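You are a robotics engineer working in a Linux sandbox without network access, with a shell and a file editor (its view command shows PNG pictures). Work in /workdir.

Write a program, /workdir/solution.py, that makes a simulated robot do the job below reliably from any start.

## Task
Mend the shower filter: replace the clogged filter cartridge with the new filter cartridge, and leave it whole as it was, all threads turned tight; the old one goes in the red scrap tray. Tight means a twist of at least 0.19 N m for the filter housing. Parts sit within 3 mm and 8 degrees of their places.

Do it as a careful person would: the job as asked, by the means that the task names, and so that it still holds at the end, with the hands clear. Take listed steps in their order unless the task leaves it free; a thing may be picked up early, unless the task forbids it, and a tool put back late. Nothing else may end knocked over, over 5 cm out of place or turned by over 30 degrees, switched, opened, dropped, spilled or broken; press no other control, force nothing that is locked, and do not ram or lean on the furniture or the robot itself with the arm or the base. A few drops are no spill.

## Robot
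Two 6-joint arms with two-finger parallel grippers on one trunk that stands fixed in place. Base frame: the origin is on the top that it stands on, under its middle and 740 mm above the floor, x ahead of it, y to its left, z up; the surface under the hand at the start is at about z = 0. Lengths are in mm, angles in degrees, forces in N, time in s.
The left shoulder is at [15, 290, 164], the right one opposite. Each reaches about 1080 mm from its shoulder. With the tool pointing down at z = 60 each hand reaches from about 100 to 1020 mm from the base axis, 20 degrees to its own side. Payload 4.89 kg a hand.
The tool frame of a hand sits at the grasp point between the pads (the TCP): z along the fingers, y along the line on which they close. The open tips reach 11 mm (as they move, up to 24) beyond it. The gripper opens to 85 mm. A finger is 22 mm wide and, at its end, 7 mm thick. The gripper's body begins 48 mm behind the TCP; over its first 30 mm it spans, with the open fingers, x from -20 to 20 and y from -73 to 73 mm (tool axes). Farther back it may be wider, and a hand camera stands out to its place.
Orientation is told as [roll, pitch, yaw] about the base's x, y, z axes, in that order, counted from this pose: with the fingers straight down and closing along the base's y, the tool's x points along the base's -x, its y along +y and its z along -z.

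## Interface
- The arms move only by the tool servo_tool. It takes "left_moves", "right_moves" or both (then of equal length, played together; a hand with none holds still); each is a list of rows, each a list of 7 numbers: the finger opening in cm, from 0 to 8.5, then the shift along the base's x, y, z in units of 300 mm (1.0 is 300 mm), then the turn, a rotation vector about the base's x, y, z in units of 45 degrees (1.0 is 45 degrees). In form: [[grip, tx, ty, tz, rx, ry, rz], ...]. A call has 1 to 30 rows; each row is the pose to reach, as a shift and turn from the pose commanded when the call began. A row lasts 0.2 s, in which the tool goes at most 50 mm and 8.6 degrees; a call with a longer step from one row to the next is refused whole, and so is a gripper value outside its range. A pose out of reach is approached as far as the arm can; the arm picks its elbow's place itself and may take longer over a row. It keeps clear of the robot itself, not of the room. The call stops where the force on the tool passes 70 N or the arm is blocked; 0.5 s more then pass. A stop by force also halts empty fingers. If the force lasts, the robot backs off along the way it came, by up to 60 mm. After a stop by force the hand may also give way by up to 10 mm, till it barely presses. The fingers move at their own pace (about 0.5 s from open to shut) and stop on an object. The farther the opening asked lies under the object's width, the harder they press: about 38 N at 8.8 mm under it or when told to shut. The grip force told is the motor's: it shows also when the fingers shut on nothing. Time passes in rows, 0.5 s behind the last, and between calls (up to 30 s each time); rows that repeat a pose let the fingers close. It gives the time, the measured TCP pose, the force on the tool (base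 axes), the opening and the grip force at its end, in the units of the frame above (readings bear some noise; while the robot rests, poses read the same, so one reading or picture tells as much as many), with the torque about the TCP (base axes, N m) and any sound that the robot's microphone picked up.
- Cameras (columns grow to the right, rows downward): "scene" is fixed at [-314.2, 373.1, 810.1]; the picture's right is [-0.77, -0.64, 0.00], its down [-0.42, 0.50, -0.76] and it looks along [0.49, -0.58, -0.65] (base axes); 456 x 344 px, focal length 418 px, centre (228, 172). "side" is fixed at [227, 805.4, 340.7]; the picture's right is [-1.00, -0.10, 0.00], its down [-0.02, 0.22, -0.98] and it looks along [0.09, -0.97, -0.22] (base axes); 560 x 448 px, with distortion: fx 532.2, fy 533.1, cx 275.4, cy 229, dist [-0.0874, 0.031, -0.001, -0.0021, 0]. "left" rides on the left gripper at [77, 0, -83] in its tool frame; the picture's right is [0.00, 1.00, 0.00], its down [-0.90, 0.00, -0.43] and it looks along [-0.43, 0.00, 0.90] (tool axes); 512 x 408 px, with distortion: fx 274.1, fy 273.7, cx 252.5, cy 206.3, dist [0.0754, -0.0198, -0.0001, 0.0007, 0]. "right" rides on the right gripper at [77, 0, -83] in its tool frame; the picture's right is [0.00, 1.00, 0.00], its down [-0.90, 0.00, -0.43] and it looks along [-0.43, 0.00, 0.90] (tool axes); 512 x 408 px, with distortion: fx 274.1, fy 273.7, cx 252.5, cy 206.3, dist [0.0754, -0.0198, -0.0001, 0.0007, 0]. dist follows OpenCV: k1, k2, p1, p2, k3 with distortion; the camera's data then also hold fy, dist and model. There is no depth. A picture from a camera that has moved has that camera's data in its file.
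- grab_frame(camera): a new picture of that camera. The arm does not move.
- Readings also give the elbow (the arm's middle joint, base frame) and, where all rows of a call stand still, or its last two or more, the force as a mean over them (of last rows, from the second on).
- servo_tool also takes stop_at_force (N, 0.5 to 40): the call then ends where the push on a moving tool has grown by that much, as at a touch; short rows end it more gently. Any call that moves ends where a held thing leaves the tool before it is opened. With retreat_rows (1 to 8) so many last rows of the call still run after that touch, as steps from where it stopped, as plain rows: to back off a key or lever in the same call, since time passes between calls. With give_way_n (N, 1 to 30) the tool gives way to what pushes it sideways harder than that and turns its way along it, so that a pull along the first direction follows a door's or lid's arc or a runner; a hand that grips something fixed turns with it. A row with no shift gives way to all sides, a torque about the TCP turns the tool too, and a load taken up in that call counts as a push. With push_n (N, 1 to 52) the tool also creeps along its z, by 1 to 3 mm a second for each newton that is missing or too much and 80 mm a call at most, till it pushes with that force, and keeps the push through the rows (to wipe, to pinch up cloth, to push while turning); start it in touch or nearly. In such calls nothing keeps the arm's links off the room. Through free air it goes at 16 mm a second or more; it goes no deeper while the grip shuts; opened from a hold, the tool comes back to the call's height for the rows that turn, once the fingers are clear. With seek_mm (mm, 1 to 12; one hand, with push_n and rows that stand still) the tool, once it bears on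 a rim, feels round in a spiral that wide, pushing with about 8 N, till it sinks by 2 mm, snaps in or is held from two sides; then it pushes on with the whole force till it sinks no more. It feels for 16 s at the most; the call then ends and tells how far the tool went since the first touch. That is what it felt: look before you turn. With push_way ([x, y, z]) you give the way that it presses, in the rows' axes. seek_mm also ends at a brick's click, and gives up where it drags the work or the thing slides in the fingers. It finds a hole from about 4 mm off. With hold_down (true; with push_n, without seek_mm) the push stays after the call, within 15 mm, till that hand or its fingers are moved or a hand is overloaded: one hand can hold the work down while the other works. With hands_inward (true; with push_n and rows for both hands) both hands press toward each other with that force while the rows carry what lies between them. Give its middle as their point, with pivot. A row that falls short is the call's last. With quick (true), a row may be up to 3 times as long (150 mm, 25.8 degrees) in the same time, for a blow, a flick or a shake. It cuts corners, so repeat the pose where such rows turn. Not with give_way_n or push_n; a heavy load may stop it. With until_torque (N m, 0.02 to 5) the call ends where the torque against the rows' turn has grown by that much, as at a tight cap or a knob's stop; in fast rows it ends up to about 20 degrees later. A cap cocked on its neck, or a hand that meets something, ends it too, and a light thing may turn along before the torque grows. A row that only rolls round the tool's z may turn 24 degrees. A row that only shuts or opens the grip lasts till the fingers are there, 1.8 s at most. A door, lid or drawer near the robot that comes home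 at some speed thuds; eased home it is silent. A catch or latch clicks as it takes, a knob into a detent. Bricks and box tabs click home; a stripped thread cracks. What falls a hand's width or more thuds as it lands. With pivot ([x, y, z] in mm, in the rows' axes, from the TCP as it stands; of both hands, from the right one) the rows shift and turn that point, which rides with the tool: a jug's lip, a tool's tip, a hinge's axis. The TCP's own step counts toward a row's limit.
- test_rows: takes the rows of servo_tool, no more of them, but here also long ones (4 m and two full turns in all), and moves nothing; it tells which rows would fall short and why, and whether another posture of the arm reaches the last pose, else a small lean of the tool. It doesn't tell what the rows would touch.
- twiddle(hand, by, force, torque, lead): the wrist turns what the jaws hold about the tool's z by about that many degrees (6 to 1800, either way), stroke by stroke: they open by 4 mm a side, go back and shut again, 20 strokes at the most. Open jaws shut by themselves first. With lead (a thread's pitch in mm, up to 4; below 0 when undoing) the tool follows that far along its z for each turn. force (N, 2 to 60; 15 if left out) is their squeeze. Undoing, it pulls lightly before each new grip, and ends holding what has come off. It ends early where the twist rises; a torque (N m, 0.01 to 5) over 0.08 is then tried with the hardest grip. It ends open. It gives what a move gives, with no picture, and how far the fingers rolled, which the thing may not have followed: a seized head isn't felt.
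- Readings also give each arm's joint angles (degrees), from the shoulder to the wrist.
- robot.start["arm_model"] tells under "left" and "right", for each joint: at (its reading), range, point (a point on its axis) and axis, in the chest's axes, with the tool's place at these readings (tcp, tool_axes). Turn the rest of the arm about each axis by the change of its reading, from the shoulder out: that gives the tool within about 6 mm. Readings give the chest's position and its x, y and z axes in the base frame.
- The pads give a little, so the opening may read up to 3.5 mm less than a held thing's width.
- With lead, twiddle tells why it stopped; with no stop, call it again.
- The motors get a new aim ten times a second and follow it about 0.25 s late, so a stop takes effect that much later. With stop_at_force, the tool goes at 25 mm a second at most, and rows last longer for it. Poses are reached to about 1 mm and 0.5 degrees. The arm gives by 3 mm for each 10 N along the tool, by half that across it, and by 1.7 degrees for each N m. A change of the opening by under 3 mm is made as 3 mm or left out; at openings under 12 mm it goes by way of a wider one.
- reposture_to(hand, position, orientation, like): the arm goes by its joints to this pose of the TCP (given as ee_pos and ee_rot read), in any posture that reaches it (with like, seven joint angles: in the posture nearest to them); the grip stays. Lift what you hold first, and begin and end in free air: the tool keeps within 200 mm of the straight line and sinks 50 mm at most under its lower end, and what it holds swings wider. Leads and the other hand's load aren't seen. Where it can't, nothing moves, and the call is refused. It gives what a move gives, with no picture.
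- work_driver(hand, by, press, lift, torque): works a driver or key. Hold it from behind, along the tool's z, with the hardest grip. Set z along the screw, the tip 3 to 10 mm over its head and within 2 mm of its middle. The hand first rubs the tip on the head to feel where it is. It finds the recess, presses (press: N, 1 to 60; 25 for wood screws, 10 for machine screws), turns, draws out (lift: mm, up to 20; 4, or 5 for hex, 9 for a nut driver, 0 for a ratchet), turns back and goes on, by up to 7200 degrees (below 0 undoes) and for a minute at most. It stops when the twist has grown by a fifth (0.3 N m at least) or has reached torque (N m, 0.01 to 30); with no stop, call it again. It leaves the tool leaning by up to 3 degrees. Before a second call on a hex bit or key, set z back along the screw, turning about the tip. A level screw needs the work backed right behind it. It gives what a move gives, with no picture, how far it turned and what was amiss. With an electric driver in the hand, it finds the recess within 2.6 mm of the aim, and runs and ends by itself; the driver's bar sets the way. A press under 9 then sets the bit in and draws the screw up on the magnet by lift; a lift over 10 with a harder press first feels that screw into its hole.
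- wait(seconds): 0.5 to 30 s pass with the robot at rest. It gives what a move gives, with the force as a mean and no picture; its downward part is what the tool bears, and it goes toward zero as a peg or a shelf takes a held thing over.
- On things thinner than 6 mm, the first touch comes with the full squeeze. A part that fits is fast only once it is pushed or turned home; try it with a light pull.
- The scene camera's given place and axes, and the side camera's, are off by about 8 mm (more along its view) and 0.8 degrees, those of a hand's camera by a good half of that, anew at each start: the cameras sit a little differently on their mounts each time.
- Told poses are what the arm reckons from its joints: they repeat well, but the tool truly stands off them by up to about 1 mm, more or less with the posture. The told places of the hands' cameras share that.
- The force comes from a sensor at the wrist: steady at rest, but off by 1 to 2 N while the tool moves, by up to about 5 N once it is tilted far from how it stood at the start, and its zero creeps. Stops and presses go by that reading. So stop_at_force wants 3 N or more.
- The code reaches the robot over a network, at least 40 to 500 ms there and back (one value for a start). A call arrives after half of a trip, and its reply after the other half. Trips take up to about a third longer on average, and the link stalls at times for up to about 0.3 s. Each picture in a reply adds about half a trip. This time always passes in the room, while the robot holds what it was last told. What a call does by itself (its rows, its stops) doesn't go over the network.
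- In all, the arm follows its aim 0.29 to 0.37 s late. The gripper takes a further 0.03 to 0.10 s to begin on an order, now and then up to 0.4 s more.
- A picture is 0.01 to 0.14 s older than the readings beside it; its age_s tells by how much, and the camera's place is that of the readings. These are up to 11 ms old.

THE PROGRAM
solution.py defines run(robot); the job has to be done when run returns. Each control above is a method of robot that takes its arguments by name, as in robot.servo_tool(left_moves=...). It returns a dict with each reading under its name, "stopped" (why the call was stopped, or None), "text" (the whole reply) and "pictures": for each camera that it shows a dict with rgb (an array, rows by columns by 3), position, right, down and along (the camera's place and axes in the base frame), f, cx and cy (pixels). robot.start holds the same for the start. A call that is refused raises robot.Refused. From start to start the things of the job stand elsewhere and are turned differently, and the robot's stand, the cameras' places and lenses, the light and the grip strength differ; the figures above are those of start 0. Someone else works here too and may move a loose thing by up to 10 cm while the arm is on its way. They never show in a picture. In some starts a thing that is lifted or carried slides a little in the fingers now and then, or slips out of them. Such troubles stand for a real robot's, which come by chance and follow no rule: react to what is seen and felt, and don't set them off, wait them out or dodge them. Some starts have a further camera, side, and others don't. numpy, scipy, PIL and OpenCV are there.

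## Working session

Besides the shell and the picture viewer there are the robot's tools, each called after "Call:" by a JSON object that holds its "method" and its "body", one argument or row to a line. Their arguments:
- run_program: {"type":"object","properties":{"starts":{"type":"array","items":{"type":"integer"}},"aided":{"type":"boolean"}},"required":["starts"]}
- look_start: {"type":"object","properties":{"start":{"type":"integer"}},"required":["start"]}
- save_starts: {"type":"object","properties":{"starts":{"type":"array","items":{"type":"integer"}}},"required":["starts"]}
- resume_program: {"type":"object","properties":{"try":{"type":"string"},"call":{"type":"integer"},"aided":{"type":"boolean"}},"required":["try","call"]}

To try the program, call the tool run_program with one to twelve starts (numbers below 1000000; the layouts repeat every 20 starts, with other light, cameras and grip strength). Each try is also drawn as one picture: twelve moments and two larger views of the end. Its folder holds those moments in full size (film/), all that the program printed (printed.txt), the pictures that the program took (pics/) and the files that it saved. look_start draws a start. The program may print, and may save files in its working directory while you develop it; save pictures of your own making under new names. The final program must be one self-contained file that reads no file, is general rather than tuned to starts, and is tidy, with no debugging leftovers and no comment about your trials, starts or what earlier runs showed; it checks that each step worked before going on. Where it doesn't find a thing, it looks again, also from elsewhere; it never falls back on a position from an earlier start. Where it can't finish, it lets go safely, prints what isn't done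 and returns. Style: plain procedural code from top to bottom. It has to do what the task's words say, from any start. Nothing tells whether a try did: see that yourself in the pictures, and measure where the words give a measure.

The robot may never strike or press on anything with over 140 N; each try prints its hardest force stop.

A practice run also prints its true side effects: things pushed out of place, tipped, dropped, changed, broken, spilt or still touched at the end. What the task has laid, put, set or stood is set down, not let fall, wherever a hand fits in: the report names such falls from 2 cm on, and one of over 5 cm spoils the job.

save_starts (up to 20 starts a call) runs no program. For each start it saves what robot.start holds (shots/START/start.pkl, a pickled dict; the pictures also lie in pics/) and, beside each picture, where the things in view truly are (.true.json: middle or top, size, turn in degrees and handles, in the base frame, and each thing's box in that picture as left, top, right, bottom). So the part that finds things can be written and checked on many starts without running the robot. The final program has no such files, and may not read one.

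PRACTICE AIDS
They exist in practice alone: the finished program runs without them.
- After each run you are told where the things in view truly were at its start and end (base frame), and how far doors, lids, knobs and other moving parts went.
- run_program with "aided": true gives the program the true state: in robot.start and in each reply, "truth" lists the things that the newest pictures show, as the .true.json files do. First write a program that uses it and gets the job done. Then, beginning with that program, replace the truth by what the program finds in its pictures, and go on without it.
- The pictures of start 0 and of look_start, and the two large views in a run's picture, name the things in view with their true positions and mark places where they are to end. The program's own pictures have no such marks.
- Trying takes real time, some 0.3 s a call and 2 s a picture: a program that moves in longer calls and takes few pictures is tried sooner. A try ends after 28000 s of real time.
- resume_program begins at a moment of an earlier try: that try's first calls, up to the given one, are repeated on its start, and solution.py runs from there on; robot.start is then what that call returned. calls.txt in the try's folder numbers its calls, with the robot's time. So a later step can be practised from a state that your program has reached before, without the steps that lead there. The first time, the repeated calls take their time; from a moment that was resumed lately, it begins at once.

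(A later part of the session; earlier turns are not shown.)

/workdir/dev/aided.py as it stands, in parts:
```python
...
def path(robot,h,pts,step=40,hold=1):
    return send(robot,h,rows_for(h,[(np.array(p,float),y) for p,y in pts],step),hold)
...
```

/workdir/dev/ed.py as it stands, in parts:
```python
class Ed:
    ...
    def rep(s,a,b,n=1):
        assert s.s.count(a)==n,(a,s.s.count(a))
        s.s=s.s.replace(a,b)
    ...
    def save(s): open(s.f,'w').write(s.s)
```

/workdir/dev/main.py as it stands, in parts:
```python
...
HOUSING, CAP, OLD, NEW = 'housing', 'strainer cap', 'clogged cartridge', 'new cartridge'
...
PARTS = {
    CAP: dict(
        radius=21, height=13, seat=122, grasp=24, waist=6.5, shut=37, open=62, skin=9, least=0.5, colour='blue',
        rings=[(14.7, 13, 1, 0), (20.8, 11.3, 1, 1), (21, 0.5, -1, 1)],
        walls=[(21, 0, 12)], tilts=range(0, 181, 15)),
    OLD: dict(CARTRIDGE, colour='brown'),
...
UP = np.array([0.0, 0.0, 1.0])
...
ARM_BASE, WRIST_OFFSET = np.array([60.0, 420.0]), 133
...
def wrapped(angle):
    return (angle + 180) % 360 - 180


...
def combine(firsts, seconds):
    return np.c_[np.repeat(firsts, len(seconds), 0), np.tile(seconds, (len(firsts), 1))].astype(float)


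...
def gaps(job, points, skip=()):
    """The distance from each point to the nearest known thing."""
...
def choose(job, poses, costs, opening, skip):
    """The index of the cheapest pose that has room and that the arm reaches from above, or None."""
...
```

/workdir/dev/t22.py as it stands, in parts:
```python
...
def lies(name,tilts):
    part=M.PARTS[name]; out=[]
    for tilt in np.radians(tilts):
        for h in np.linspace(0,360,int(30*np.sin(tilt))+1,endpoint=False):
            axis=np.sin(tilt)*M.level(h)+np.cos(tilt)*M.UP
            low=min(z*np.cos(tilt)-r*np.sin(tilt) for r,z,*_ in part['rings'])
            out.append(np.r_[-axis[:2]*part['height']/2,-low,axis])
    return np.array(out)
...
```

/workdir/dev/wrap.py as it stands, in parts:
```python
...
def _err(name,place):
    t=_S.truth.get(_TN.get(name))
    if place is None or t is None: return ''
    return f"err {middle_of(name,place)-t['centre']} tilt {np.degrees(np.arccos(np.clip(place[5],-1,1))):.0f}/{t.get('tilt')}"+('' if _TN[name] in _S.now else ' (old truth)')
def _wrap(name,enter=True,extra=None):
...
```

```bash
cd /workdir; sed -n 330,700p dev/main.py
```

```text
def edge_field(view, name, blur):
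    """Edge normals, about 1 long on a clear edge: pointing into a flat thing, at twice their angle for a part."""
    if name in PARTS or name == LEAFLET:
        img = 2 * np.sqrt(view['img'])
    else:
        img = colour_mask(view, FLATS[name]['colour'])
    img = cv2.GaussianBlur(img, (0, 0), blur)
    gx, gy = (np.atleast_3d(cv2.Sobel(img, cv2.CV_32F, *way)) * (blur + 0.5) / 8 for way in ((1, 0), (0, 1)))
    xx, yy, xy = (gx * gx).mean(2), (gy * gy).mean(2), (gx * gy).mean(2)
    if name in PARTS:
        return np.dstack([xx - yy, 2 * xy]) / (xx + yy + 0.018 ** 2)[..., None]
    return np.dstack([gx.mean(2), gy.mean(2)]) / np.sqrt(xx + yy + 0.08 ** 2)[..., None]


def blur_for(view, point, mm):
    return max(0.7, mm * view['focal'][0] / np.linalg.norm(view['eye'] - point))


# ---------------------------------------------------------------- outlines

def round_outline(part, places, eye):
    """Points on the edges that the eye sees, the piece of edge that each stands for, and points for the colour."""
    foot, axis = places[:, None, :3], unit(places[:, None, 3:])
    above = ((eye - foot) * axis).sum(-1, keepdims=True)
    near = eye - foot - above * axis
    graze = np.minimum(part['radius'] / np.linalg.norm(near, axis=-1, keepdims=True), 1)
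    near = unit(near)
    side = np.cross(axis, near)
    points, pieces = [], []
    for radius, height, end, wall in part['rings']:
        count = int(radius * 0.6) + 8
        span = np.where(end * (above - height) > 0, np.pi, wall * np.arccos(graze))
        turn = span * ((2 * np.arange(count)[:, None] + 1) / count - 1)
        points.append(foot + height * axis + radius * (np.cos(turn) * near + np.sin(turn) * side))
        pieces.append((np.cos(turn) * side - np.sin(turn) * near) * 2 * radius * span / count)
    for radius, low, high in part['walls']:
        count = int((high - low) / 9) + 2
        heights = low + (high - low) * (np.arange(count)[:, None] + 0.5) / count
        for flank in (side, -side):
            points.append(foot + heights * axis + radius * (graze * near + np.sqrt(1 - graze ** 2) * flank))
            pieces.append(np.repeat(axis * (graze < 1) * (high - low) / count, count, 1))
    turn = np.linspace(0, 2 * np.pi, 10, endpoint=False)[:, None]
    skin = foot + part['skin'] * axis + 0.85 * part['radius'] * (np.cos(turn) * near + np.sin(turn) * side)
    return np.concatenate(points, 1), np.concatenate(pieces, 1), skin


def flat_outline(flat, places, eye):
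    """As round_outline; where a solid thing shows a wall, its outline runs along that wall's foot."""
    corners = np.array(flat['corners'], float)
    sides = np.roll(corners, -1, 0) - corners
    rim = (corners[:, None] + sides[:, None] * np.linspace(0.08, 0.92, 16)[:, None]).reshape(-1, 3)
    turn = Rot.from_rotvec(places[:, 2:] * UP, degrees=True).as_matrix().transpose(0, 2, 1)
    shift = places[:, None] * [1, 1, 0]
    points, pieces = rim @ turn + shift, np.repeat(sides / 16, 16, 0) @ turn
    if flat['solid']:
        points[..., 2] *= np.cross(pieces, eye - points)[..., 2] > 0
    return points, pieces, (0.88 * rim[::3] + 0.12 * corners.mean(0)) @ turn + shift


def trace(view, name, places):
    """The outline in the picture for each place: points, normals, lengths of their pieces, and colour points."""
    outline, shape = (round_outline, PARTS[name]) if name in PARTS else (flat_outline, FLATS[name])
    points, pieces, skin = outline(shape, places, view['eye'])
    uv = pixels(view, points)
    along = (pixels(view, points + 0.01 * pieces) - uv) * 100
    return uv, unit(along[..., ::-1] * [1, -1]), np.linalg.norm(along, axis=-1), pixels(view, skin)


def scores(views, name, places, mm):
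    """How well, up to 1, the thing at each place fits the views that show it best, give or take mm."""
    result = np.zeros((len(views), len(places)))
    middle = places.mean(0)[:3] * [1, 1, name in PARTS]
    for row, view in zip(result, views):
        colour = colour_mask(view, {**PARTS, **FLATS}[name]['colour']) * view['free']
        field = edge_field(view, name, blur_for(view, middle, mm))
        for first in range(0, len(places), 2000):
            uv, normal, length, skin = trace(view, name, places[first:first + 2000])
            if name in PARTS:
                normal = np.stack([normal[..., 0] ** 2 - normal[..., 1] ** 2, 2 * normal.prod(-1)], -1)
            seen = length * sample(view['free'], uv)
            edges = ((sample(field, uv) * normal).sum(-1) * seen).sum(1) / np.maximum(seen.sum(1), 0.7 * length.sum(1))
            coloured = (sample(colour, skin).sum(1) + 0.1) / (sample(view['free'], skin).sum(1) + 0.2)
            row[first:first + 2000] = edges * np.minimum(coloured / 0.6, 1)
    return np.sort(result, 0)[-2 if name in PARTS else -3:].mean(0)


def nearest_edges(view, name, place, reach):
    """The edge point nearest to each outline point, with the outline's normal scaled by how clear that edge is."""
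    uv, normal, length, _ = (a[0] for a in trace(view, name, place[None]))
    offsets = np.arange(-reach - 1, reach + 1.1, 0.5)
    profile = sample(cv2.GaussianBlur(view['img'], (0, 0), 0.7), uv[:, None] + offsets[:, None] * normal[:, None])
    slope = (profile[:, 4:] - profile[:, :-4]) / 2
    slope = np.linalg.norm(slope, axis=-1) if name in PARTS else np.maximum(slope[..., 0] - slope[..., 2], 0)
    offsets = offsets[2:-2]
    best = np.clip(np.argmax(slope * (1 - 0.5 * (offsets / reach) ** 2), 1), 1, len(offsets) - 2)
    before, peak, after = (slope[np.arange(len(uv)), best + k] for k in (-1, 0, 1))
    fine = np.clip(0.25 * (before - after) / np.minimum(before - 2 * peak + after, -1e-6), -0.5, 0.5)
    weight = peak ** 2 / (peak ** 2 + 0.03 ** 2) * (peak >= 0.9 * np.maximum(before, after))
    weight *= sample(view['free'], uv) * np.minimum(length / 4, 1)
    return uv + (offsets[best] + fine)[:, None] * normal, normal * np.sqrt(weight)[:, None]


def misses(view, name, place, edges, normals):
    return ((trace(view, name, place[None])[0][0] - edges) * normals).sum(1)


def fit(views, name, place, ways):
    """Shifts a part's place along the ways, each as long as it is likely, till its outline lies on the edges."""
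    x = np.zeros(len(ways))
    for mm in (2.5, 1.5, 1, 1):
        found = [(view, nearest_edges(view, name, place + x @ ways, max(2, blur_for(view, place[:3], mm))))
                 for view in views]
        x = least_squares(lambda x: np.concatenate([misses(v, name, place + x @ ways, *e) for v, e in found] + [x]),
                          x, loss='soft_l1', f_scale=0.4, max_nfev=8).x
    place = place + x @ ways
    return np.r_[place[:3], unit(place[3:])]


def best_match(views, name, places, ways, mm):
    """Fits the part from the most promising of the places; gives the best place and its score."""
    rough, starts = scores(views, name, places, mm), []
    for i in np.argsort(-rough)[:400]:
        apart = all(np.linalg.norm((places[i] - other) * [1, 1, 1, 20, 20, 20]) > 4 * mm for other in starts)
        if not starts or (apart and len(starts) < 3 and rough[i] > 0.7 * rough.max()):
            starts.append(places[i])
    fitted = np.array([fit(views, name, place, ways) for place in starts])
    fine = scores(views, name, fitted, 0.5)
    return fitted[fine.argmax()], fine.max()


# ---------------------------------------------------------------- finding things

SLIDES = np.diag([10, 10, 0, 0, 0, 0.0])[:2]
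ANY_WAY = np.diag([10, 10, 4, 0.1, 0.1, 0.1])


def on_filter(job, name):
    place = job.places.get(name)
    return place is not None and place[2] > 40 and np.linalg.norm(place[:2] - job.places[BLOCK][:2]) < 16


def floor_under(job, points):
    if TRAY not in job.places:
        return np.zeros(points.shape[:-1])
    return TRAY_FLOOR * (outside(job.places[TRAY], TRAY_HALF, points) < 0)


def middle_of(name, place):
    return place[:3] + place[3:] * PARTS[name]['height'] / 2


def find_flat(views, name, centre=WORK_MIDDLE, radius=WORK_RADIUS, headings=None):
    flat = FLATS[name]
    spots = disc(centre, radius, flat['step'])
    if flat['solid']:
        near = [sample(cv2.dilate(colour_mask(v, flat['colour']), np.ones((41, 41))),
                       pixels(v, combine(spots, [[25]]))) for v in views]
        spots = np.r_[spots[np.sum(near, 0) > min(len(views), 2) - 0.5], [centre[:2]]]
    places = combine(spots, np.c_[flat['headings'] if headings is None else headings])
    place = places[scores(views, name, places, flat['step'] / 2).argmax()]
    places = combine(disc(place, flat['step'] * 1.2, flat['step'] / 4), np.c_[place[2] + np.arange(-7, 8)])
    fine = scores(views, name, places, flat['step'] / 4)
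    return places[fine.argmax()] if fine.max() > flat['least'] else None


def without_known(job, view):
    """The view with all known things blanked out."""
    rows, columns = view['free'].shape
    uv = np.dstack(np.meshgrid(np.arange(1.5, columns, 4), np.arange(1.5, rows, 4)))
    rays = np.dstack([(uv - view['centre']) / view['focal'], np.ones(uv.shape[:2])]) @ view['axes'].T
    rays /= np.minimum(rays[..., 2:], -0.1)
    clear = np.all([gaps(job, view['eye'] + rays * (z - view['eye'][2])) > 4 for z in range(0, 270, 9)], 0)
    return dict(view, free=view['free'] * cv2.resize(clear.astype(np.float32), (columns, rows)))


def busy_spots(job, views, name):
    """The spots where two views show the most sharp edges next to the part's colour."""
    spots = combine(disc(WORK_MIDDLE, WORK_RADIUS, 5), [[PARTS[name]['radius']]])
    spots = spots[(gaps(job, spots) > 5) & (np.abs(spots[:, 0] - WORK_MIDDLE[0]) < 325)]
    busy = []
    for view in views:
        detail = cv2.GaussianBlur(view['img'], (0, 0), 1) / cv2.GaussianBlur(view['img'], (0, 0), 2.5)
        sharp = (np.abs(detail - 1).mean(2) > 0.025) * cv2.erode(view['free'], np.ones((7, 7)))
        sharp *= cv2.dilate(colour_mask(view, PARTS[name]['colour']), np.ones((5, 5)))
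        busy.append(sample(cv2.GaussianBlur(sharp, (0, 0), 14), pixels(view, spots)))
    busy = np.sort(busy, 0)[-2]
    return spots[busy > np.clip(0.6 * busy.max(), 0.015, 0.11), :2]


def resting_places(job, name, spots, tilts):
    """The part's places over the spots at each tilt and heading, its lowest point on the floor."""
    part, lies = PARTS[name], []
    for tilt in np.radians(tilts):
        low = min(height * np.cos(tilt) - radius * np.sin(tilt) for radius, height, _, _ in part['rings'])
        for heading in np.linspace(0, 360, int(30 * np.sin(tilt)) + 1, endpoint=False):
            axis = np.sin(tilt) * level(heading) + np.cos(tilt) * UP
            lies.append(np.r_[-axis[:2] * part['height'] / 2, -low, axis])
    places = (np.pad(np.c_[spots, floor_under(job, spots)], ((0, 0), (0, 3)))[:, None] + lies).reshape(-1, 6)
    core = places[:, :3] + places[:, 3:] * part['height'] * np.array([0.25, 0.45, 0.65])[:, None, None]
    return places[gaps(job, core).min(0) > part['radius'] - 18]


def loose_match(views, name, places):
    """As best_match for rough places: the most promising ones are shaken ever more finely first."""
    if not len(places):
        return None, 0
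    half, dice = PARTS[name]['height'] / 2, np.random.default_rng(0)
    places = places[np.argsort(-scores(views, name, places, 1.5))]
    for keep, count, mm in ((400, 30, 1.5), (80, 40, 1), (20, 60, 0.6)):
        feet, axes = np.split(places[:keep, None], 2, -1)
        shifts, tips = dice.normal(0, 1.3 * mm, (2, len(feet), count, 3)) * (np.arange(count)[:, None] > 0)
        tipped = unit(axes + tips / max(half, 20))
        shaken = np.dstack([feet + (axes - tipped) * half + shifts * [1, 1, 0.5], tipped])
        fits = scores(views, name, shaken.reshape(-1, 6), mm).reshape(-1, count)
        places = shaken[np.arange(len(fits)), fits.argmax(1)][np.argsort(-fits.max(1))]
    return best_match(views, name, places, ANY_WAY, 0.5)


def came_to_rest(job, name, place):
    """The place, set square about the part's upper half if it is nearly so, and on its floor if it is nearly there."""
    if abs(place[5]) < 0.985:
        return place
    height, axis = PARTS[name]['height'], UP * np.sign(place[5])
    foot = place[:3] + (place[3:] - axis) * 0.75 * height
    over_floor = min(foot[2], foot[2] + axis[2] * height) - floor_under(job, foot)
    return np.r_[foot - UP * over_floor * (abs(over_floor) < 5), axis]


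def search(job, views, name):
    """Looks for a part on the filter, then among the things not yet known, and from close by if it has fallen over."""
    part, score = PARTS[name], 0
    hidden = any(on_filter(job, other) for other in PARTS if LAYER[other] >= LAYER[name])
    if not hidden and not (name == HOUSING and CAP in job.places):
        stacked = combine(disc(job.places[BLOCK], 6, 3), [np.r_[part['seat'] + dz, UP] for dz in range(-9, 27, 3)])
        place, score = best_match(views, name, stacked, ANY_WAY / 4, 1.5)
    if score < 0.56:
        views = [without_known(job, view) for view in views]
        tilts = [tilt for tilt in part['tilts'] if tilt % 90 == 0]
        place, score = loose_match(views, name, resting_places(job, name, busy_spots(job, views, name), tilts))
        if score > 0.2 and (score < 0.6 or abs(place[5]) < 0.98):
            middle = middle_of(name, place)
            views = [without_known(job, view) for view in look_closely(job, middle, [200] * 4)]
            place, score = loose_match(views, name, resting_places(job, name, disc(middle, 45, 5), part['tilts']))
    if score > part['least']:
        job.places[name] = came_to_rest(job, name, place)
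    return name in job.places


def still_there(job, views, name, radius, mm):
    """The part's place, if the best match within the radius lies close to where it was last seen."""
    place = job.places[name]
    found, score = best_match(views, name, combine(disc(place, radius, 1.5 * mm), [place[2:]]), SLIDES, mm)
    return found if score > PARTS[name]['least'] and np.linalg.norm(found - place) < 12 else None


def covered(job, name):
    return on_filter(job, name) and any(on_filter(job, other) for other in PARTS if LAYER[other] > LAYER[name])


def find_again(job, views, name):
    """Looks for a flat thing round its last place, or everywhere if it has none; False if it isn't seen."""
    last = job.places.get(name)
    if last is None:
        place = find_flat(views, name)
    else:
        place = find_flat(views, name, last, 115, last[2] + np.arange(-32, 33, 8))
    if place is not None:
        job.places[name] = place
    return place is not None


def look_round(job, views=()):
    """Brings the places of the tray and of all uncovered parts up to date, from as many lookouts as it takes."""
    views, found = list(views), {job.hold.name} if job.hold else set()
    while True:
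        if len(views) > 1:
            if TRAY not in found and find_again(job, views, TRAY):
                found.add(TRAY)
            for name in [n for n in PARTS if n in job.places and n not in found and not covered(job, n)]:
                if any(still_there(job, [view], name, 30, 1.5) is not None for view in views):
                    found.add(name)
                elif len(views) > 2:
                    del job.places[name]
        if len(views) > 2:
            for name in [n for n in PARTS if n not in job.places and n not in found]:
                if search(job, views, name):
                    found.add(name)
        if len(views) == len(LOOKOUTS) or (TRAY in found and all(n in found or covered(job, n) for n in PARTS)):
            return
        travel(job, LOOKOUTS[len(views)])
        views.append(look(job))


def calibrate(job, views, near_views):
    """Finds how the camera sits on its mount, and the filter's axis, from the block's top and the housing's rims."""
    guess = np.r_[np.zeros(6), job.places[BLOCK]]
    spread = np.r_[5, 5, 9, 0.5, 0.5, 0.5, 30, 30, 10]
    x = np.r_[job.mount, job.places[BLOCK]]

    def place_of(name, x):
        return x[6:] if name == BLOCK else np.r_[x[6:8], HOUSING_HOME, UP]

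    for reach in (6, 4, 2.5, 2.5) if near_views else (12, 7, 4, 2.5):
        found = []
        for view, name in [(v, BLOCK) for v in views + near_views] + [(v, HOUSING) for v in near_views]:
            view = aimed(view, x)
            edges, normals = nearest_edges(view, name, place_of(name, x), reach)
            if name == BLOCK:
                rim, brown = flat_outline(FLATS[BLOCK], x[None, 6:], view['eye'])[0][0], colour_mask(view, 'brown')
                sight = rim + (view['eye'] - rim) * np.linspace(0, 125, 14)[:, None, None] / view['eye'][2]
                clear = (rim[:, 2] > 0) & (np.linalg.norm(sight[..., :2] - x[6:8], axis=-1).min(0) > 33)
                clear &= sample(brown, edges + 3 * unit(normals)) > sample(brown, edges - 3 * unit(normals)) + 0.5
                normals = normals * clear[:, None]
            found.append((view, name, edges, normals))
        x = least_squares(lambda x: np.concatenate([misses(aimed(v, x), n, place_of(n, x), *e) for v, n, *e in found]
                                                   + [0.3 * (x - guess) / spread]),
                          x, loss='soft_l1', f_scale=0.3, x_scale=spread, max_nfev=30).x
    job.mount, job.places[BLOCK], job.places[HOUSING] = x[:6], x[6:], place_of(HOUSING, x)
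    if scores([aimed(v, x) for v in near_views or views], HOUSING, job.places[HOUSING][None], 1.5)[0] < 0.35:
        raise Stuck('the housing was not seen on the filter block')


def survey(job):
    """Finds the filter, trains the camera on it, and finds the other things."""
    views = []
    move(job, np.r_[here(job)[:2], LOOKOUTS[0, 2], here(job)[3:]])
    while len(views) < len(LOOKOUTS) and not (BLOCK in job.places and LEAFLET in job.places):
        move(job, LOOKOUTS[len(views)])
        views.append(look(job))
        for name in (BLOCK, LEAFLET):
            if len(views) > 2 and name not in job.places:
                find_again(job, views, name)
    if BLOCK not in job.places:
        raise Stuck('the filter was not found')
    block = job.places[BLOCK]
    above = look_closely(job, block, (320, 230, 320, 230))
    calibrate(job, views + above, [])
    near = []
    if not reach_round_housing(job, bearing(block) + 30):
        raise Stuck('the hand was stopped on its way to the housing')
    for turn in (0, -180):
        spin(job, turn, 1 - turn // 20)
        near.append(look(job))
    calibrate(job, views + above, near)
    for name in (OLD, CAP):
        job.places[name] = np.r_[job.places[BLOCK][:2], PARTS[name]['seat'], UP]
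    views = [aimed(view, job.mount) for view in views]
    find_again(job, views, LEAFLET)
    look_round(job, views)


# ---------------------------------------------------------------- taking and putting

def lie_in_hand(pose, place):
    """A part's foot along the tool's x and z, and its axis's lean about the closing line against the tool."""
    foot = tool_of(pose).inv().apply(place[:3] - pose[:3])
    return np.array([foot[0], foot[2], np.degrees(np.arctan2(place[3:] @ level(pose[4]), place[5])) - pose[3]])


def held_place(pose, lie):
    lean = np.radians(pose[3] + lie[2])
    return np.r_[pose[:3] + tool_of(pose).apply([lie[0], 0, lie[1]]), np.sin(lean) * level(pose[4]) + np.cos(lean) * UP]


def off_the_floor(pose, floor, opening):
    """The pose, raised if need be so that the fingertips stay over the floor."""
    pitch = np.radians(pose[3])
    tips = pose[2] - finger_reach(opening) * np.cos(pitch) - 11 * abs(np.sin(pitch))
    return raised(pose, max(0, floor + 2 - tips))
```

```bash
cd /workdir; sed -n 700,1100p dev/main.py; cat dev/wrap.py dev/inj_slip.py dev/mk.sh dev/sum.py
```

```text
def plan_grasp(job, name):
    """The hand's pose, and its pitch for setting the part down: upright if there is room for that, else as it lies."""
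    part, place = PARTS[name], job.places[name]
    foot, axis = place[:3], place[3:]
    yaws = np.arange(0, 360, 15)
    if np.hypot(*axis[:2]) > 0.1:
        yaws = np.degrees(np.arctan2(axis[1], axis[0])) + np.array([0, 180])
    options = []
    for yaw in bearing(foot) + wrapped(yaws - bearing(foot)):
        lean = np.degrees(np.arctan2(axis @ level(yaw), axis[2]))
        turns = [lean] if abs(lean) < 25 else [0] if name == OLD else [lean, 0] if abs(lean) < 135 else [90, -90]
        for turn, slant in [(turn, slant) for turn in turns for slant in (0, 30, -35, 45, 60, 75)]:
            pose = np.r_[foot + part['grasp'] * axis, turn + slant, yaw]
            if slant or abs(lean) > 25:
                pose[:3] = foot + part['waist'] * axis - 12 * tool_of(pose).apply(UP)
            if -36 < pose[3] < 61 and abs(yaw - bearing(foot)) < 176 and (name == CAP or abs(lean - pose[3]) < 140):
                pose = off_the_floor(pose, floor_under(job, foot), 2 * part['radius'])
                options.append(np.r_[pose, slant, abs(slant) + 2 * abs(lean - turn)])
    options = np.reshape(options, (-1, 7))
    skip = [name] + [other for other in PARTS if on_filter(job, name) and on_filter(job, other)]
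    best = choose(job, options[:, :5], options[:, 6], part['open'], skip) if len(options) else None
    if best is None:
        raise Stuck(f'the hand has no way to grip the {name}')
    return options[best, :5], options[best, 5]


def take(job, name):
    """Grips the part, looking on the way whether it is still there."""
    part = PARTS[name]
    if name == HOUSING and on_filter(job, name) and job.places[name][2] < part['seat'] + 3:
        return unscrew(job)
    jaws(job, part['open'])
    pose, pitch = plan_grasp(job, name)
    if not travel(job, raised(pose, HOVER)):
        return False
    for _ in range(2):
        place = still_there(job, [look(job)], name, 35, 1)
        if place is None:
            del job.places[name]
            return False
        pose[:2] += place[:2] - job.places[name][:2]
        job.places[name] = place
        if here(job)[2] > pose[2] + 50:
            move(job, raised(pose, 50), step=20)
        if not move(job, pose, pose, step=5, stop_at_force=8):
            return False
    return close_on(job, name, pitch)


def close_on(job, name, pitch=0):
    jaws(job, PARTS[name]['shut'])
    if not gripping(job):
        jaws(job, PARTS[name]['open'])
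        return False
    job.hold = SimpleNamespace(name=name, lie=lie_in_hand(here(job), job.places.pop(name)), pitch=pitch)
    job.done.discard(name)
    job.turned[name] -= here(job)[4]
    return True


def open_up(job):
    """Lets go where the hand is."""
    name = job.hold.name
    if gripping(job):
        job.places[name] = held_place(here(job), job.hold.lie)
    job.turned[name] += here(job)[4]
    job.hold = None
    jaws(job, PARTS[name]['open'])


def slid_places(pose, place, slides):
    """The held part's place after each slide: sunk, tipped between the pads, and shifted along the tool's x and y."""
    tool = tool_of(pose)
    pad = pose[:3] + tool.apply([0, 0, 10])
    turns = Rot.from_rotvec(slides[:, 1:2] * tool.apply([0, 1, 0]), degrees=True)
    shifts = tool.apply(np.pad(slides[:, 2:], ((0, 0), (0, 1)))) - slides[:, :1] * UP
    return np.c_[pad + shifts + turns.apply(place[:3] - pad), turns.apply(place[3:])]


def check_lie(job, view):
    """Sees whether the part has sunk or tipped between the fingers, and believes so only on clear evidence."""
    pose, hold = here(job), job.hold
    slides = combine(combine(np.c_[0:15], np.c_[-18:19]), disc(np.zeros(2), 1.2, 0.8))
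    places = slid_places(pose, held_place(pose, hold.lie), slides)
    fits = scores([view], hold.name, places, 0.5) - np.abs(slides) @ [0.003, 0.003, 0.02, 0]
    if fits.max() > max(PARTS[hold.name]['least'], fits[np.abs(slides[:, :2]).max(1) <= 1].max() + 0.05):
        lie = lie_in_hand(pose, places[fits.argmax()])
        hold.pitch -= wrapped(lie[2] - hold.lie[2])
        hold.lie = lie


def put_pose(job, spot, yaw):
    """The hand's pose that has the held part resting on the spot."""
    part, pose = PARTS[job.hold.name], np.array([0, 0, 0, job.hold.pitch, yaw], float)
    place = held_place(pose, job.hold.lie)
    half = abs(place[5]) * part['height'] / 2 + np.hypot(*place[3:5]) * part['radius']
    pose[:3] = spot + half * UP - middle_of(job.hold.name, place)
    return pose


def free_spots(job):
    """Roomy spots on the table near the filter, the best first."""
    spots = combine(combine(np.c_[110:500:15], np.c_[-330:331:15]), [[0]])
    room = np.minimum(gaps(job, spots + 10 * UP), 80) - 1000 * floor_under(job, spots)
    room -= 0.1 * np.linalg.norm(spots[:, :2] - job.places[BLOCK][:2], axis=1)
    room -= 1000 * (np.abs(np.linalg.norm(spots[:, :2] - ARM_BASE * [1, -1], axis=1) - 490) > 210)
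    best = []
    while len(best) < 6:
        best.append(spots[room.argmax()])
        room -= 1000 * (np.linalg.norm(spots - best[-1], axis=1) < 60)
    return best


def plan_put(job, where):
    """The spot for the held part and the hand's yaw there, or None."""
    name, skip = job.hold.name, []
    if where == FILTER:
        spots, skip = [np.r_[job.places[BLOCK][:2], PARTS[name]['seat']]], [n for n in PARTS if on_filter(job, n)]
    else:
        spots = [np.r_[job.places[TRAY][:2], TRAY_FLOOR]] if where == TRAY else free_spots(job)
    as_it_was = where == FILTER and name != NEW
    yaws = np.arange(0, 360, 15) + (-job.turned[name] if as_it_was else here(job)[4])
    options = [(spot, yaw, 8 * rank + as_it_was * abs(wrapped(yaw + job.turned[name])) * 2)
               for rank, spot in enumerate(spots) for yaw in bearing(spot) + wrapped(yaws - bearing(spot))]
    poses = np.array([off_the_floor(put_pose(job, spot, yaw), spot[2], 42) for spot, yaw, _ in options])
    feet, axes = np.split(np.array([held_place(pose, job.hold.lie) for pose in poses]), 2, 1)
    headroom = np.minimum(gaps(job, feet + axes * (PARTS[name]['height'] + 60) + 50 * UP), 80)
    best = choose(job, poses, [option[2] for option in options] - headroom, PARTS[name]['open'], skip)
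    return None if best is None else options[best][:2]


def lower(job, pose):
    """Sinks to the pose or to the first touch; gives how far above the pose the hand has stopped."""
    if move(job, raised(pose, 10), step=5, stop_at_force=4):
        move(job, raised(pose, -5), step=2.5, stop_at_force=4)
    return here(job)[2] - pose[2]


def put(job, where):
    """Carries the held part to the filter, the tray or a free spot and sets it down; False if it isn't set there."""
    name, plan = job.hold.name, plan_put(job, where)
    if plan is None:
        return False
    spot, yaw = plan
    beside = put_pose(job, spot, yaw)
    if where == FILTER:
        beside[:3] += 60 * level(yaw + 90) * np.sign(level(yaw + 90) @ (here(job)[:3] - spot))
    if not (travel_over(job, beside) and gripping(job)):
        return False
    view = look(job)
    check_lie(job, view)
    if where == TRAY and find_again(job, [view], TRAY) and np.linalg.norm(job.places[TRAY][:2] - spot[:2]) > 12:
        return False
    pose = off_the_floor(put_pose(job, spot, yaw), spot[2], 42) if where != FILTER else put_pose(job, spot, yaw)
    if not travel_over(job, pose):
        return False
    high = lower(job, pose)
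    if where == FILTER and gripping(job):
        spin(job, 0, 8, push_n=8, give_way_n=1)
        if here(job)[2] - pose[2] > 3 and gripping(job):
            spin(job, 0, 3, push_n=8, seek_mm=4)
        high = here(job)[2] - pose[2]
    if high > 12 or not gripping(job):
        return False
    open_up(job)
    return inspect(job, name, where)


def inspect(job, name, where):
    """Draws the open hand up and sees, from two heights, whether the part rests as it should."""
    views = [look(job)]
    move(job, raised(here(job), HOVER), step=20)
    views.append(look(job))
    place = job.places[name]
    places = combine(disc(place, 4.5, 1.5), [place[2:] + [dz, 0, 0, 0] for dz in np.arange(-12, 4, 1.5)])
    if name == CAP and place[5] > 0.9:
        places = np.r_[places, np.c_[places[:, :3] + places[:, 3:] * PARTS[CAP]['height'], -places[:, 3:]]]
    place, score = best_match(views, name, places, ANY_WAY, 1)
    if score < PARTS[name]['least']:
        del job.places[name]
        return False
    job.places[name] = came_to_rest(job, name, place)
    if where == FILTER:
        off = job.places[name][:3] - np.r_[job.places[BLOCK][:2], PARTS[name]['seat']]
        return np.hypot(*off[:2]) < 2.7 and off[2] < 2.2 and place[5] > np.cos(np.radians(5.5))
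    return True


def arrived(job, name, where):
    if name not in job.places:
        return False
    if where == TABLE:
        return not on_filter(job, name)
    in_tray = floor_under(job, middle_of(name, job.places[name])) > 0
    return name in job.done and (in_tray if where == TRAY else on_filter(job, name))


def transfer(job, name, where):
    """Brings the part to the filter, to the tray or off the filter, finding it anew after any mishap."""
    for _ in range(TRIES):
        if arrived(job, name, where):
            return
        if where == FILTER and not all(arrived(job, low, FILTER) for low in (NEW, CAP) if LAYER[low] < LAYER[name]):
            return
        if name in job.places and (where != TRAY or TRAY in job.places) and take(job, name):
            straight = abs(job.hold.pitch) + abs(job.hold.lie[2]) < 25
            there = TABLE if where == FILTER and not straight else where
            if put(job, there) and there != TABLE:
                job.done.add(name)
            set_down_anywhere(job)
        look_round(job)
    if not arrived(job, name, where):
        raise Stuck(f'the {name} could not be moved' if name in job.places else f'the {name} was not found')


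def set_down_anywhere(job):
    """Frees the hand if it still holds a part."""
    for _ in range(3):
        if job.hold and gripping(job) and not put(job, TABLE) and job.hold and gripping(job):
            look_round(job)
    if job.hold:
        if gripping(job):
            lower(job, np.r_[here(job)[:2], 25, here(job)[3:]])
        open_up(job)


# ---------------------------------------------------------------- the thread

def reach_round_housing(job, yaw):
    pose = np.r_[job.places[BLOCK][:2], job.places[HOUSING][2] + PARTS[HOUSING]['grasp'], 0, yaw]
    jaws(job, 85)
    if np.linalg.norm(here(job)[:3] - pose[:3]) > 10 and not travel(job, raised(pose, 45)):
        return False
    return move(job, pose, pose, step=5, stop_at_force=8)


def unscrew(job):
    """Turns the housing stroke by stroke till a light pull lifts it; it is then in the hand."""
    if not reach_round_housing(job, bearing(job.places[BLOCK]) - 150):
        return False
    for _ in range(8):
        if not close_on(job, HOUSING):
            return False
        turned = spin(job, 300, 15, push_n=4, push_way=[0, 0, 1])
        if turned and move(job, raised(here(job), 6), step=2, stop_at_force=6) and gripping(job):
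            job.hold.lie = np.array([0, PARTS[HOUSING]['grasp'], 0.0])
            return True
        open_up(job)
        if not turned:
            return False
        spin(job, -300, 13)
    raise Stuck('the housing does not come off')


def screw_home(job):
    """Runs the housing down its thread, slowly at the end, and turns it tight; False if it isn't home and tight."""
    yaw, tight = bearing(job.places[BLOCK]) + 150, False
    to_go = 360 * (min(job.places[HOUSING][2], PARTS[HOUSING]['seat']) - HOUSING_HOME) / THREAD_PITCH
    if not reach_round_housing(job, yaw):
        return False
    for _ in range(7):
        zero = job.reading['right_moment'][2]
        if not close_on(job, HOUSING):
            return False
        if to_go > 400:
            runs = spin(job, -300, 20, push_n=4, until_torque=0.2)
        else:
            runs = all(spin(job, -100, 30, push_n=4, until_torque=0.15) for _ in range(3))
        for _ in range(0 if runs else 12):
            if not tight:
                spin(job, -2, 2)
                tight = job.reading['right_moment'][2] - zero > TIGHT
        to_go -= yaw - here(job)[4]
        open_up(job)
        if tight:
            break
        spin(job, yaw - here(job)[4], 15)
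        move(job, np.r_[job.places[BLOCK][:2], here(job)[2], 0, yaw])
    return inspect(job, HOUSING, FILTER) and tight and job.places[HOUSING][2] < HOUSING_HOME + 2


# ---------------------------------------------------------------- the job

def assemble(job):
    """Stacks the parts on the head; a part that is knocked off on the way is put on again first."""
    for _ in range(3):
        for name in (NEW, CAP, HOUSING):
            if not arrived(job, name, FILTER):
                for above in (HOUSING, CAP):
                    if LAYER[above] > LAYER[name] and on_filter(job, above):
                        transfer(job, above, TABLE)
                transfer(job, name, FILTER)
        if arrived(job, HOUSING, FILTER) and screw_home(job):
            return
        job.done.discard(HOUSING)
        look_round(job)
    raise Stuck('the housing is not home and tight')


def run(robot):
    job = SimpleNamespace(robot=robot, reading=robot.start, grip={'left': 85, 'right': 85}, mount=np.zeros(6),
                          table_colour=None, places={}, hold=None, done=set(), turned=dict.fromkeys(PARTS, 0))
    steps = ['unscrew the housing', 'take off the strainer cap', 'put the clogged cartridge in the tray',
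             'fit the new cartridge, the cap and the housing']
    try:
        park_left_arm(job)
        survey(job)
        for name, where in ((HOUSING, TABLE), (CAP, TABLE), (OLD, TRAY)):
            transfer(job, name, where)
            steps.pop(0)
        assemble(job)
        steps = ['see that the clogged cartridge is still in the tray']
        look_round(job)
        transfer(job, OLD, TRAY)
        print('The filter is mended and tight, and the clogged cartridge is in the tray.')
    except (Stuck, robot.Refused) as reason:
        print(f'Stopped: {reason}. Not done: {"; ".join(steps)}.')
        set_down_anywhere(job)
        jaws(job, 85)
        move(job, np.r_[here(job)[:2], LOOKOUTS[0, 2], here(job)[3:]])


# ================================================================ dev wrapper
import pickle as _pk, time as _time, traceback as _tb, functools as _ft
_LOG=open('log.txt','w'); _S=SimpleNamespace(n=0,depth=0,truth={},job=None,clock=0,calls=0,stack=[],reading=None,count={})
np.set_printoptions(precision=1,suppress=True,linewidth=200)
_TN={HOUSING:'filter housing',CAP:'strainer cap',OLD:'clogged filter cartridge',NEW:'new filter cartridge'}
def _log(*a): print(f'{_S.clock:6.1f} c{_S.calls:<3d}'+'  '*_S.depth,*a,file=_LOG,flush=True)
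def _fmt(v):
    if isinstance(v,np.ndarray): return np.array2string(v,precision=2 if v.size==6 else 1,suppress_small=True) if v.size<8 else f'arr{v.shape}'
    if isinstance(v,(float,np.floating)): return f'{v:.2f}'
    if isinstance(v,SimpleNamespace): return ''
    if isinstance(v,dict): return 'view' if 'img' in v else '{'+', '.join(f'{k}:{_fmt(x)}' for k,x in v.items())+'}'
    if isinstance(v,(list,tuple)): return f'{len(v)}v' if len(v) and isinstance(v[0],dict) else '('+', '.join(_fmt(x) for x in v)+')'
    return str(v)
class _Proxy:
    def __init__(s,robot): s._r=robot; s.start=robot.start; s.Refused=robot.Refused
    def __getattr__(s,name):
        f=getattr(s._r,name)
        def call(**k):
            r=f(**k); _S.calls+=1
            if 'clock' in r: _S.clock=r['clock']; _S.reading={a:b for a,b in r.items() if a not in('pictures','truth')}
            if r.get('stopped'): _log('STOP',name,{a:b for a,b in k.items() if 'moves' not in a},r['stopped'][:110],r.get('right_ee_pos'),r.get('right_wrist_force'),r.get('right_moment'))
            if name!='test_rows' and any(w in r.get('text','') for w in('sound','hear','crack','thud','click')): _log('SOUND',[l for l in r['text'].split('\n') if any(w in l for w in('sound','hear','crack','thud','click'))])
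            if _S.stack[-1:]==['screw_home'] and len(k.get('right_moves',[]))==2 and k['right_moves'][1][6]: _log('creep',r['right_ee_rot'][2],r['right_moment'][2])
            if name=='grab_frame':
                now={t['name']:t for t in r.get('truth') or []}; _S.truth.update(now); _S.now=now
                p=dict(r['pictures']['right']); rd=_S.reading; _S.n+=1; j=_S.job
                p.update(truth=dict(_S.truth),now=now,tcp=rd['right_ee_pos'],rot=rd['right_ee_rot'],opening=rd['right_opening'],reading=rd,tag=_S.stack[-1] if _S.stack else '',
                         mount=j.mount,places=dict(j.places),hold=j.hold and dict(vars(j.hold)),table=j.table_colour)
                _pk.dump(p,open(f"p{_S.n:02d}_{p['tag'].replace('_','')}.pkl",'wb')); _log('pic',_S.n,np.array(rd['right_ee_pos']),rd['right_ee_rot'])
            return r
        return call
def _err(name,place):
    t=_S.truth.get(_TN.get(name))
    if place is None or t is None: return ''
    return f"err {middle_of(name,place)-t['centre']} tilt {np.degrees(np.arccos(np.clip(place[5],-1,1))):.0f}/{t.get('tilt')}"+('' if _TN[name] in _S.now else ' (old truth)')
def _wrap(name,enter=True,extra=None):
    f=globals()[name]
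    @_ft.wraps(f)
    def g(*a,**k):
        if a and isinstance(a[0],SimpleNamespace): _S.job=a[0]
        args=' '.join(_fmt(x) for x in a)+(' '+str(k) if k else '')
        _S.count[name]=_S.count.get(name,0)+1
        if name in _BEFORE: _BEFORE[name](*a)
        if enter: _log('>',name,args); _S.depth+=1; _S.stack.append(name)
        t=_time.process_time()
        try: r=f(*a,**k)
        finally:
            if enter: _S.depth-=1; _S.stack.pop()
        t=_time.process_time()-t
        _log('<' if enter else '=',name,'' if enter else args,'->',_fmt(r),extra(r,*a) if extra else '',f'cpu {t:.1f}' if t>1 else '')
        if name in _AFTER: _AFTER[name](r,*a)
        return r
    globals()[name]=g
_BEFORE={}; _AFTER={}
def _state(r,job,*a): 
    d=job.reading; return f"at {here(job)} op {d['right_opening']} gf {d['right_grasp_force']} F {d['right_wrist_force']} M {d['right_moment'][2]}"
def _places(r,job,*a): return '; '.join(f'{n[:7]} {_fmt(p[:3])} {_err(n,p)}' for n,p in job.places.items())
for _n in 'transfer take put unscrew screw_home assemble set_down_anywhere inspect'.split(): _wrap(_n)
for _n in 'survey look_round'.split(): _wrap(_n,extra=_places)
_wrap('check_lie',False,extra=lambda r,j,v:_fmt(j.hold.lie)+_err(j.hold.name,held_place(here(j),j.hold.lie))+f' pitch {j.hold.pitch:.1f}')
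_wrap('calibrate',False,lambda r,j,*a:_fmt(j.mount)+_err(HOUSING,j.places[HOUSING]))
_wrap('best_match',False,lambda r,v,n,*a:_err(n,r[0]))
for _n in 'find_flat plan_grasp plan_put'.split(): _wrap(_n,False)
for _n in 'close_on lower open_up'.split(): _wrap(_n,False,_state)
_run=run
def run(robot):
    _S.truth.update({t['name']:t for t in robot.start.get('truth') or []})
    try: _run(_Proxy(robot))
    except Exception: _log(_tb.format_exc()); print(_tb.format_exc()[-600:])
    _log('end')
import os as _os
_rng=np.random.default_rng(int.from_bytes(_os.urandom(4),'little'))
_ALL=[(HOUSING,True),(CAP,True),(OLD,True),(NEW,False),(CAP,False),(HOUSING,False)]
_SLIPS={_ALL[i] for i in _rng.choice(6,2,replace=False)}
_travel_over=travel_over
def travel_over(job,goal):
    if job.hold and _S.stack[-1:]==['put']:
        key=(job.hold.name,bool(np.linalg.norm(here(job)[:2]-job.places[BLOCK][:2])<10))
        if key in _SLIPS:
            _SLIPS.remove(key); up,over=crossing(job,here(job),goal); t=_rng.uniform(0,1)**2
            move(job,up,step=20); move(job,up+(over-up)*t,step=30); _log('INJECT slip',key,round(t,2),here(job))
            g=job.grip['right']; jaws(job,g+24); move(job,raised(here(job),30)); jaws(job,g); return False
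    return _travel_over(job,goal)
#!/bin/sh
cd /workdir; cat dev/main.py dev/wrap.py $@ > solution.py; python3 -m pyflakes solution.py 2>/dev/null; python3 -c "import ast;ast.parse(open('solution.py').read())"
import sys,re,glob
# one line per take/put with anything unusual
for pat in sys.argv[1:]:
  for run in sorted(glob.glob(pat),key=lambda s:int(s.split('start')[1])):
    L=open(run+'/log.txt').read().split('\n'); out=[]
    for l in L:
        t=re.sub(r'\s+',' ',l)
        if 'Traceback' in t or 'Error' in t or 'INJECT' in t or 'SOUND' in t: out.append(t[:110])
        if 'STOP' in t and not re.search(r"stop_at_force': [46]\}|until_torque",t): out.append(t[:170])
        if re.search(r'< (take|put|screw_home|inspect) -> False',t): out.append(t[:60])
        if '> take' in t: out.append('T:'+t.split('take')[1].strip()[:3])
        m=re.search(r'= plan_grasp .*, (-?[\d.]+)\)',t)
        if m and float(m[1]): out.append('slant '+m[1])
        m=re.search(r'= lower .*-> (-?[\d.]+)',t)
        if m and abs(float(m[1]))>2: out.append('high '+m[1])
        m=re.search(r'= check_lie .*None (\[.*?\])err (\[.*?\]) tilt (\S+)',t)
        if m:
            v=[float(x) for x in m[1][1:-1].split()]; e=[float(x) for x in m[2][1:-1].split()]
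            if max(map(abs,e))>2 or abs(v[0])>1.5: out.append(f'lie {m[1]} err {m[2]} {m[3]}')
        m=re.search(r"best_match \dv (\w+).*fits.*\], ([\d.]+)\) (err.*tilt \S+)",t)
        if m: out.append(f'search {m[1]} {m[2]} {m[3]}')
        m=re.search(r'= calibrate \d+v 2v .*(err \[.*?\])',t)
        if m: out.append('cal '+m[1])
        m=re.search(r"until_torque.*\[.*, (-?[\d.]+)\]$",t)
        if m: out.append('tq '+m[1])
    print(run,L[-2].split()[0],'s:',' | '.join(out)); print()
```

```bash
cd /workdir/dev; cp main.py main_v3.py; cat ed.py; cat > /tmp/e.py <<'EOF'
import sys; sys.path.insert(0,'.')
from ed import Ed
e=Ed()
e.rep('''        turns = [lean] if abs(lean) < 25 else [0] if name == OLD else [lean, 0] if abs(lean) < 135 else [90, -90]
        for turn, slant in [(turn, slant) for turn in turns for slant in (0, 30, -35, 45, 60, 75)]:
            pose = np.r_[foot + part['grasp'] * axis, turn + slant, yaw]
''','''        for last_lean, slant in combine(np.c_[[0, 90, -90]], np.c_[[0, 30, -35, 45, 60, 75]]):
            turn = wrapped(lean - last_lean)
            pose = np.r_[foot + part['grasp'] * axis, turn + slant, yaw]
''')
e.rep('''options.append(np.r_[pose, slant, abs(slant) + 2 * abs(lean - turn)])''','''options.append(np.r_[pose, slant, abs(slant) + 2 * abs(turn if name == OLD else last_lean)])''')
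e.rep('''upright if there is room for that, else as it lies."""''','''upright if there is room for that, else lying."""''')
e.rep('''    headroom = np.minimum(gaps(job, feet + axes * (PARTS[name]['height'] + 60) + 50 * UP), 80)
    best = choose(job, poses, [option[2] for option in options] - headroom, PARTS[name]['open'], skip)
''','''    next_hand = feet + axes * (PARTS[name]['height'] + 60) + 50 * UP
    cramped = np.maximum(450 - np.linalg.norm(next_hand[:, :2] - ARM_BASE * [1, -1], axis=1), 0) * (axes[:, 2] < 0.5)
    costs = [option[2] for option in options] + 0.5 * cramped - np.minimum(gaps(job, next_hand), 80)
    best = choose(job, poses, costs, PARTS[name]['open'], skip)
''')
e.rep("if score > 0.2 and (score < 0.6 or abs(place[5]) < 0.98):","if score > 0.2 and (score < 0.6 or abs(place[5]) < 0.995):")
e.save()
EOF
python3 /tmp/e.py; cd ..; python3 - <<'EOF'
s=open('/workdir/dev/wrap.py').read()
s=s.replace("for _n in 'find_flat plan_grasp","_wrap('loose_match',False,lambda r,v,n,*a:_err(n,r[0]))\nfor _n in 'find_flat plan_grasp")
open('/workdir/dev/wrap.py','w').write(s)
s=open('/workdir/dev/sum.py').read()
s=s.replace(r'''best_match \dv (\w+).*fits.*\], ([\d.]+)\)''',r'''loose_match \dv (\w+).*\], (-?[\d.]+)\)''')
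open('/workdir/dev/sum.py','w').write(s)
EOF
sh dev/mk.sh; awk 'length>120' dev/main.py; python3 -m pyflakes dev/main.py
```

```text
class Ed:
    def __init__(s,f='/workdir/dev/main.py'): s.f=f; s.s=open(f).read()
    def rep(s,a,b,n=1):
        assert s.s.count(a)==n,(a,s.s.count(a))
        s.s=s.s.replace(a,b)
    def between(s,a,b,new):
        i=s.s.index(a); j=s.s.index(b,i+1); s.s=s.s[:i]+new+s.s[j:]
    def save(s): open(s.f,'w').write(s.s)
python3.13: No module named pyflakes
```

```bash
cd /workdir; sh dev/mk.sh dev/inj_slip.py
```

```text
(no output)
```

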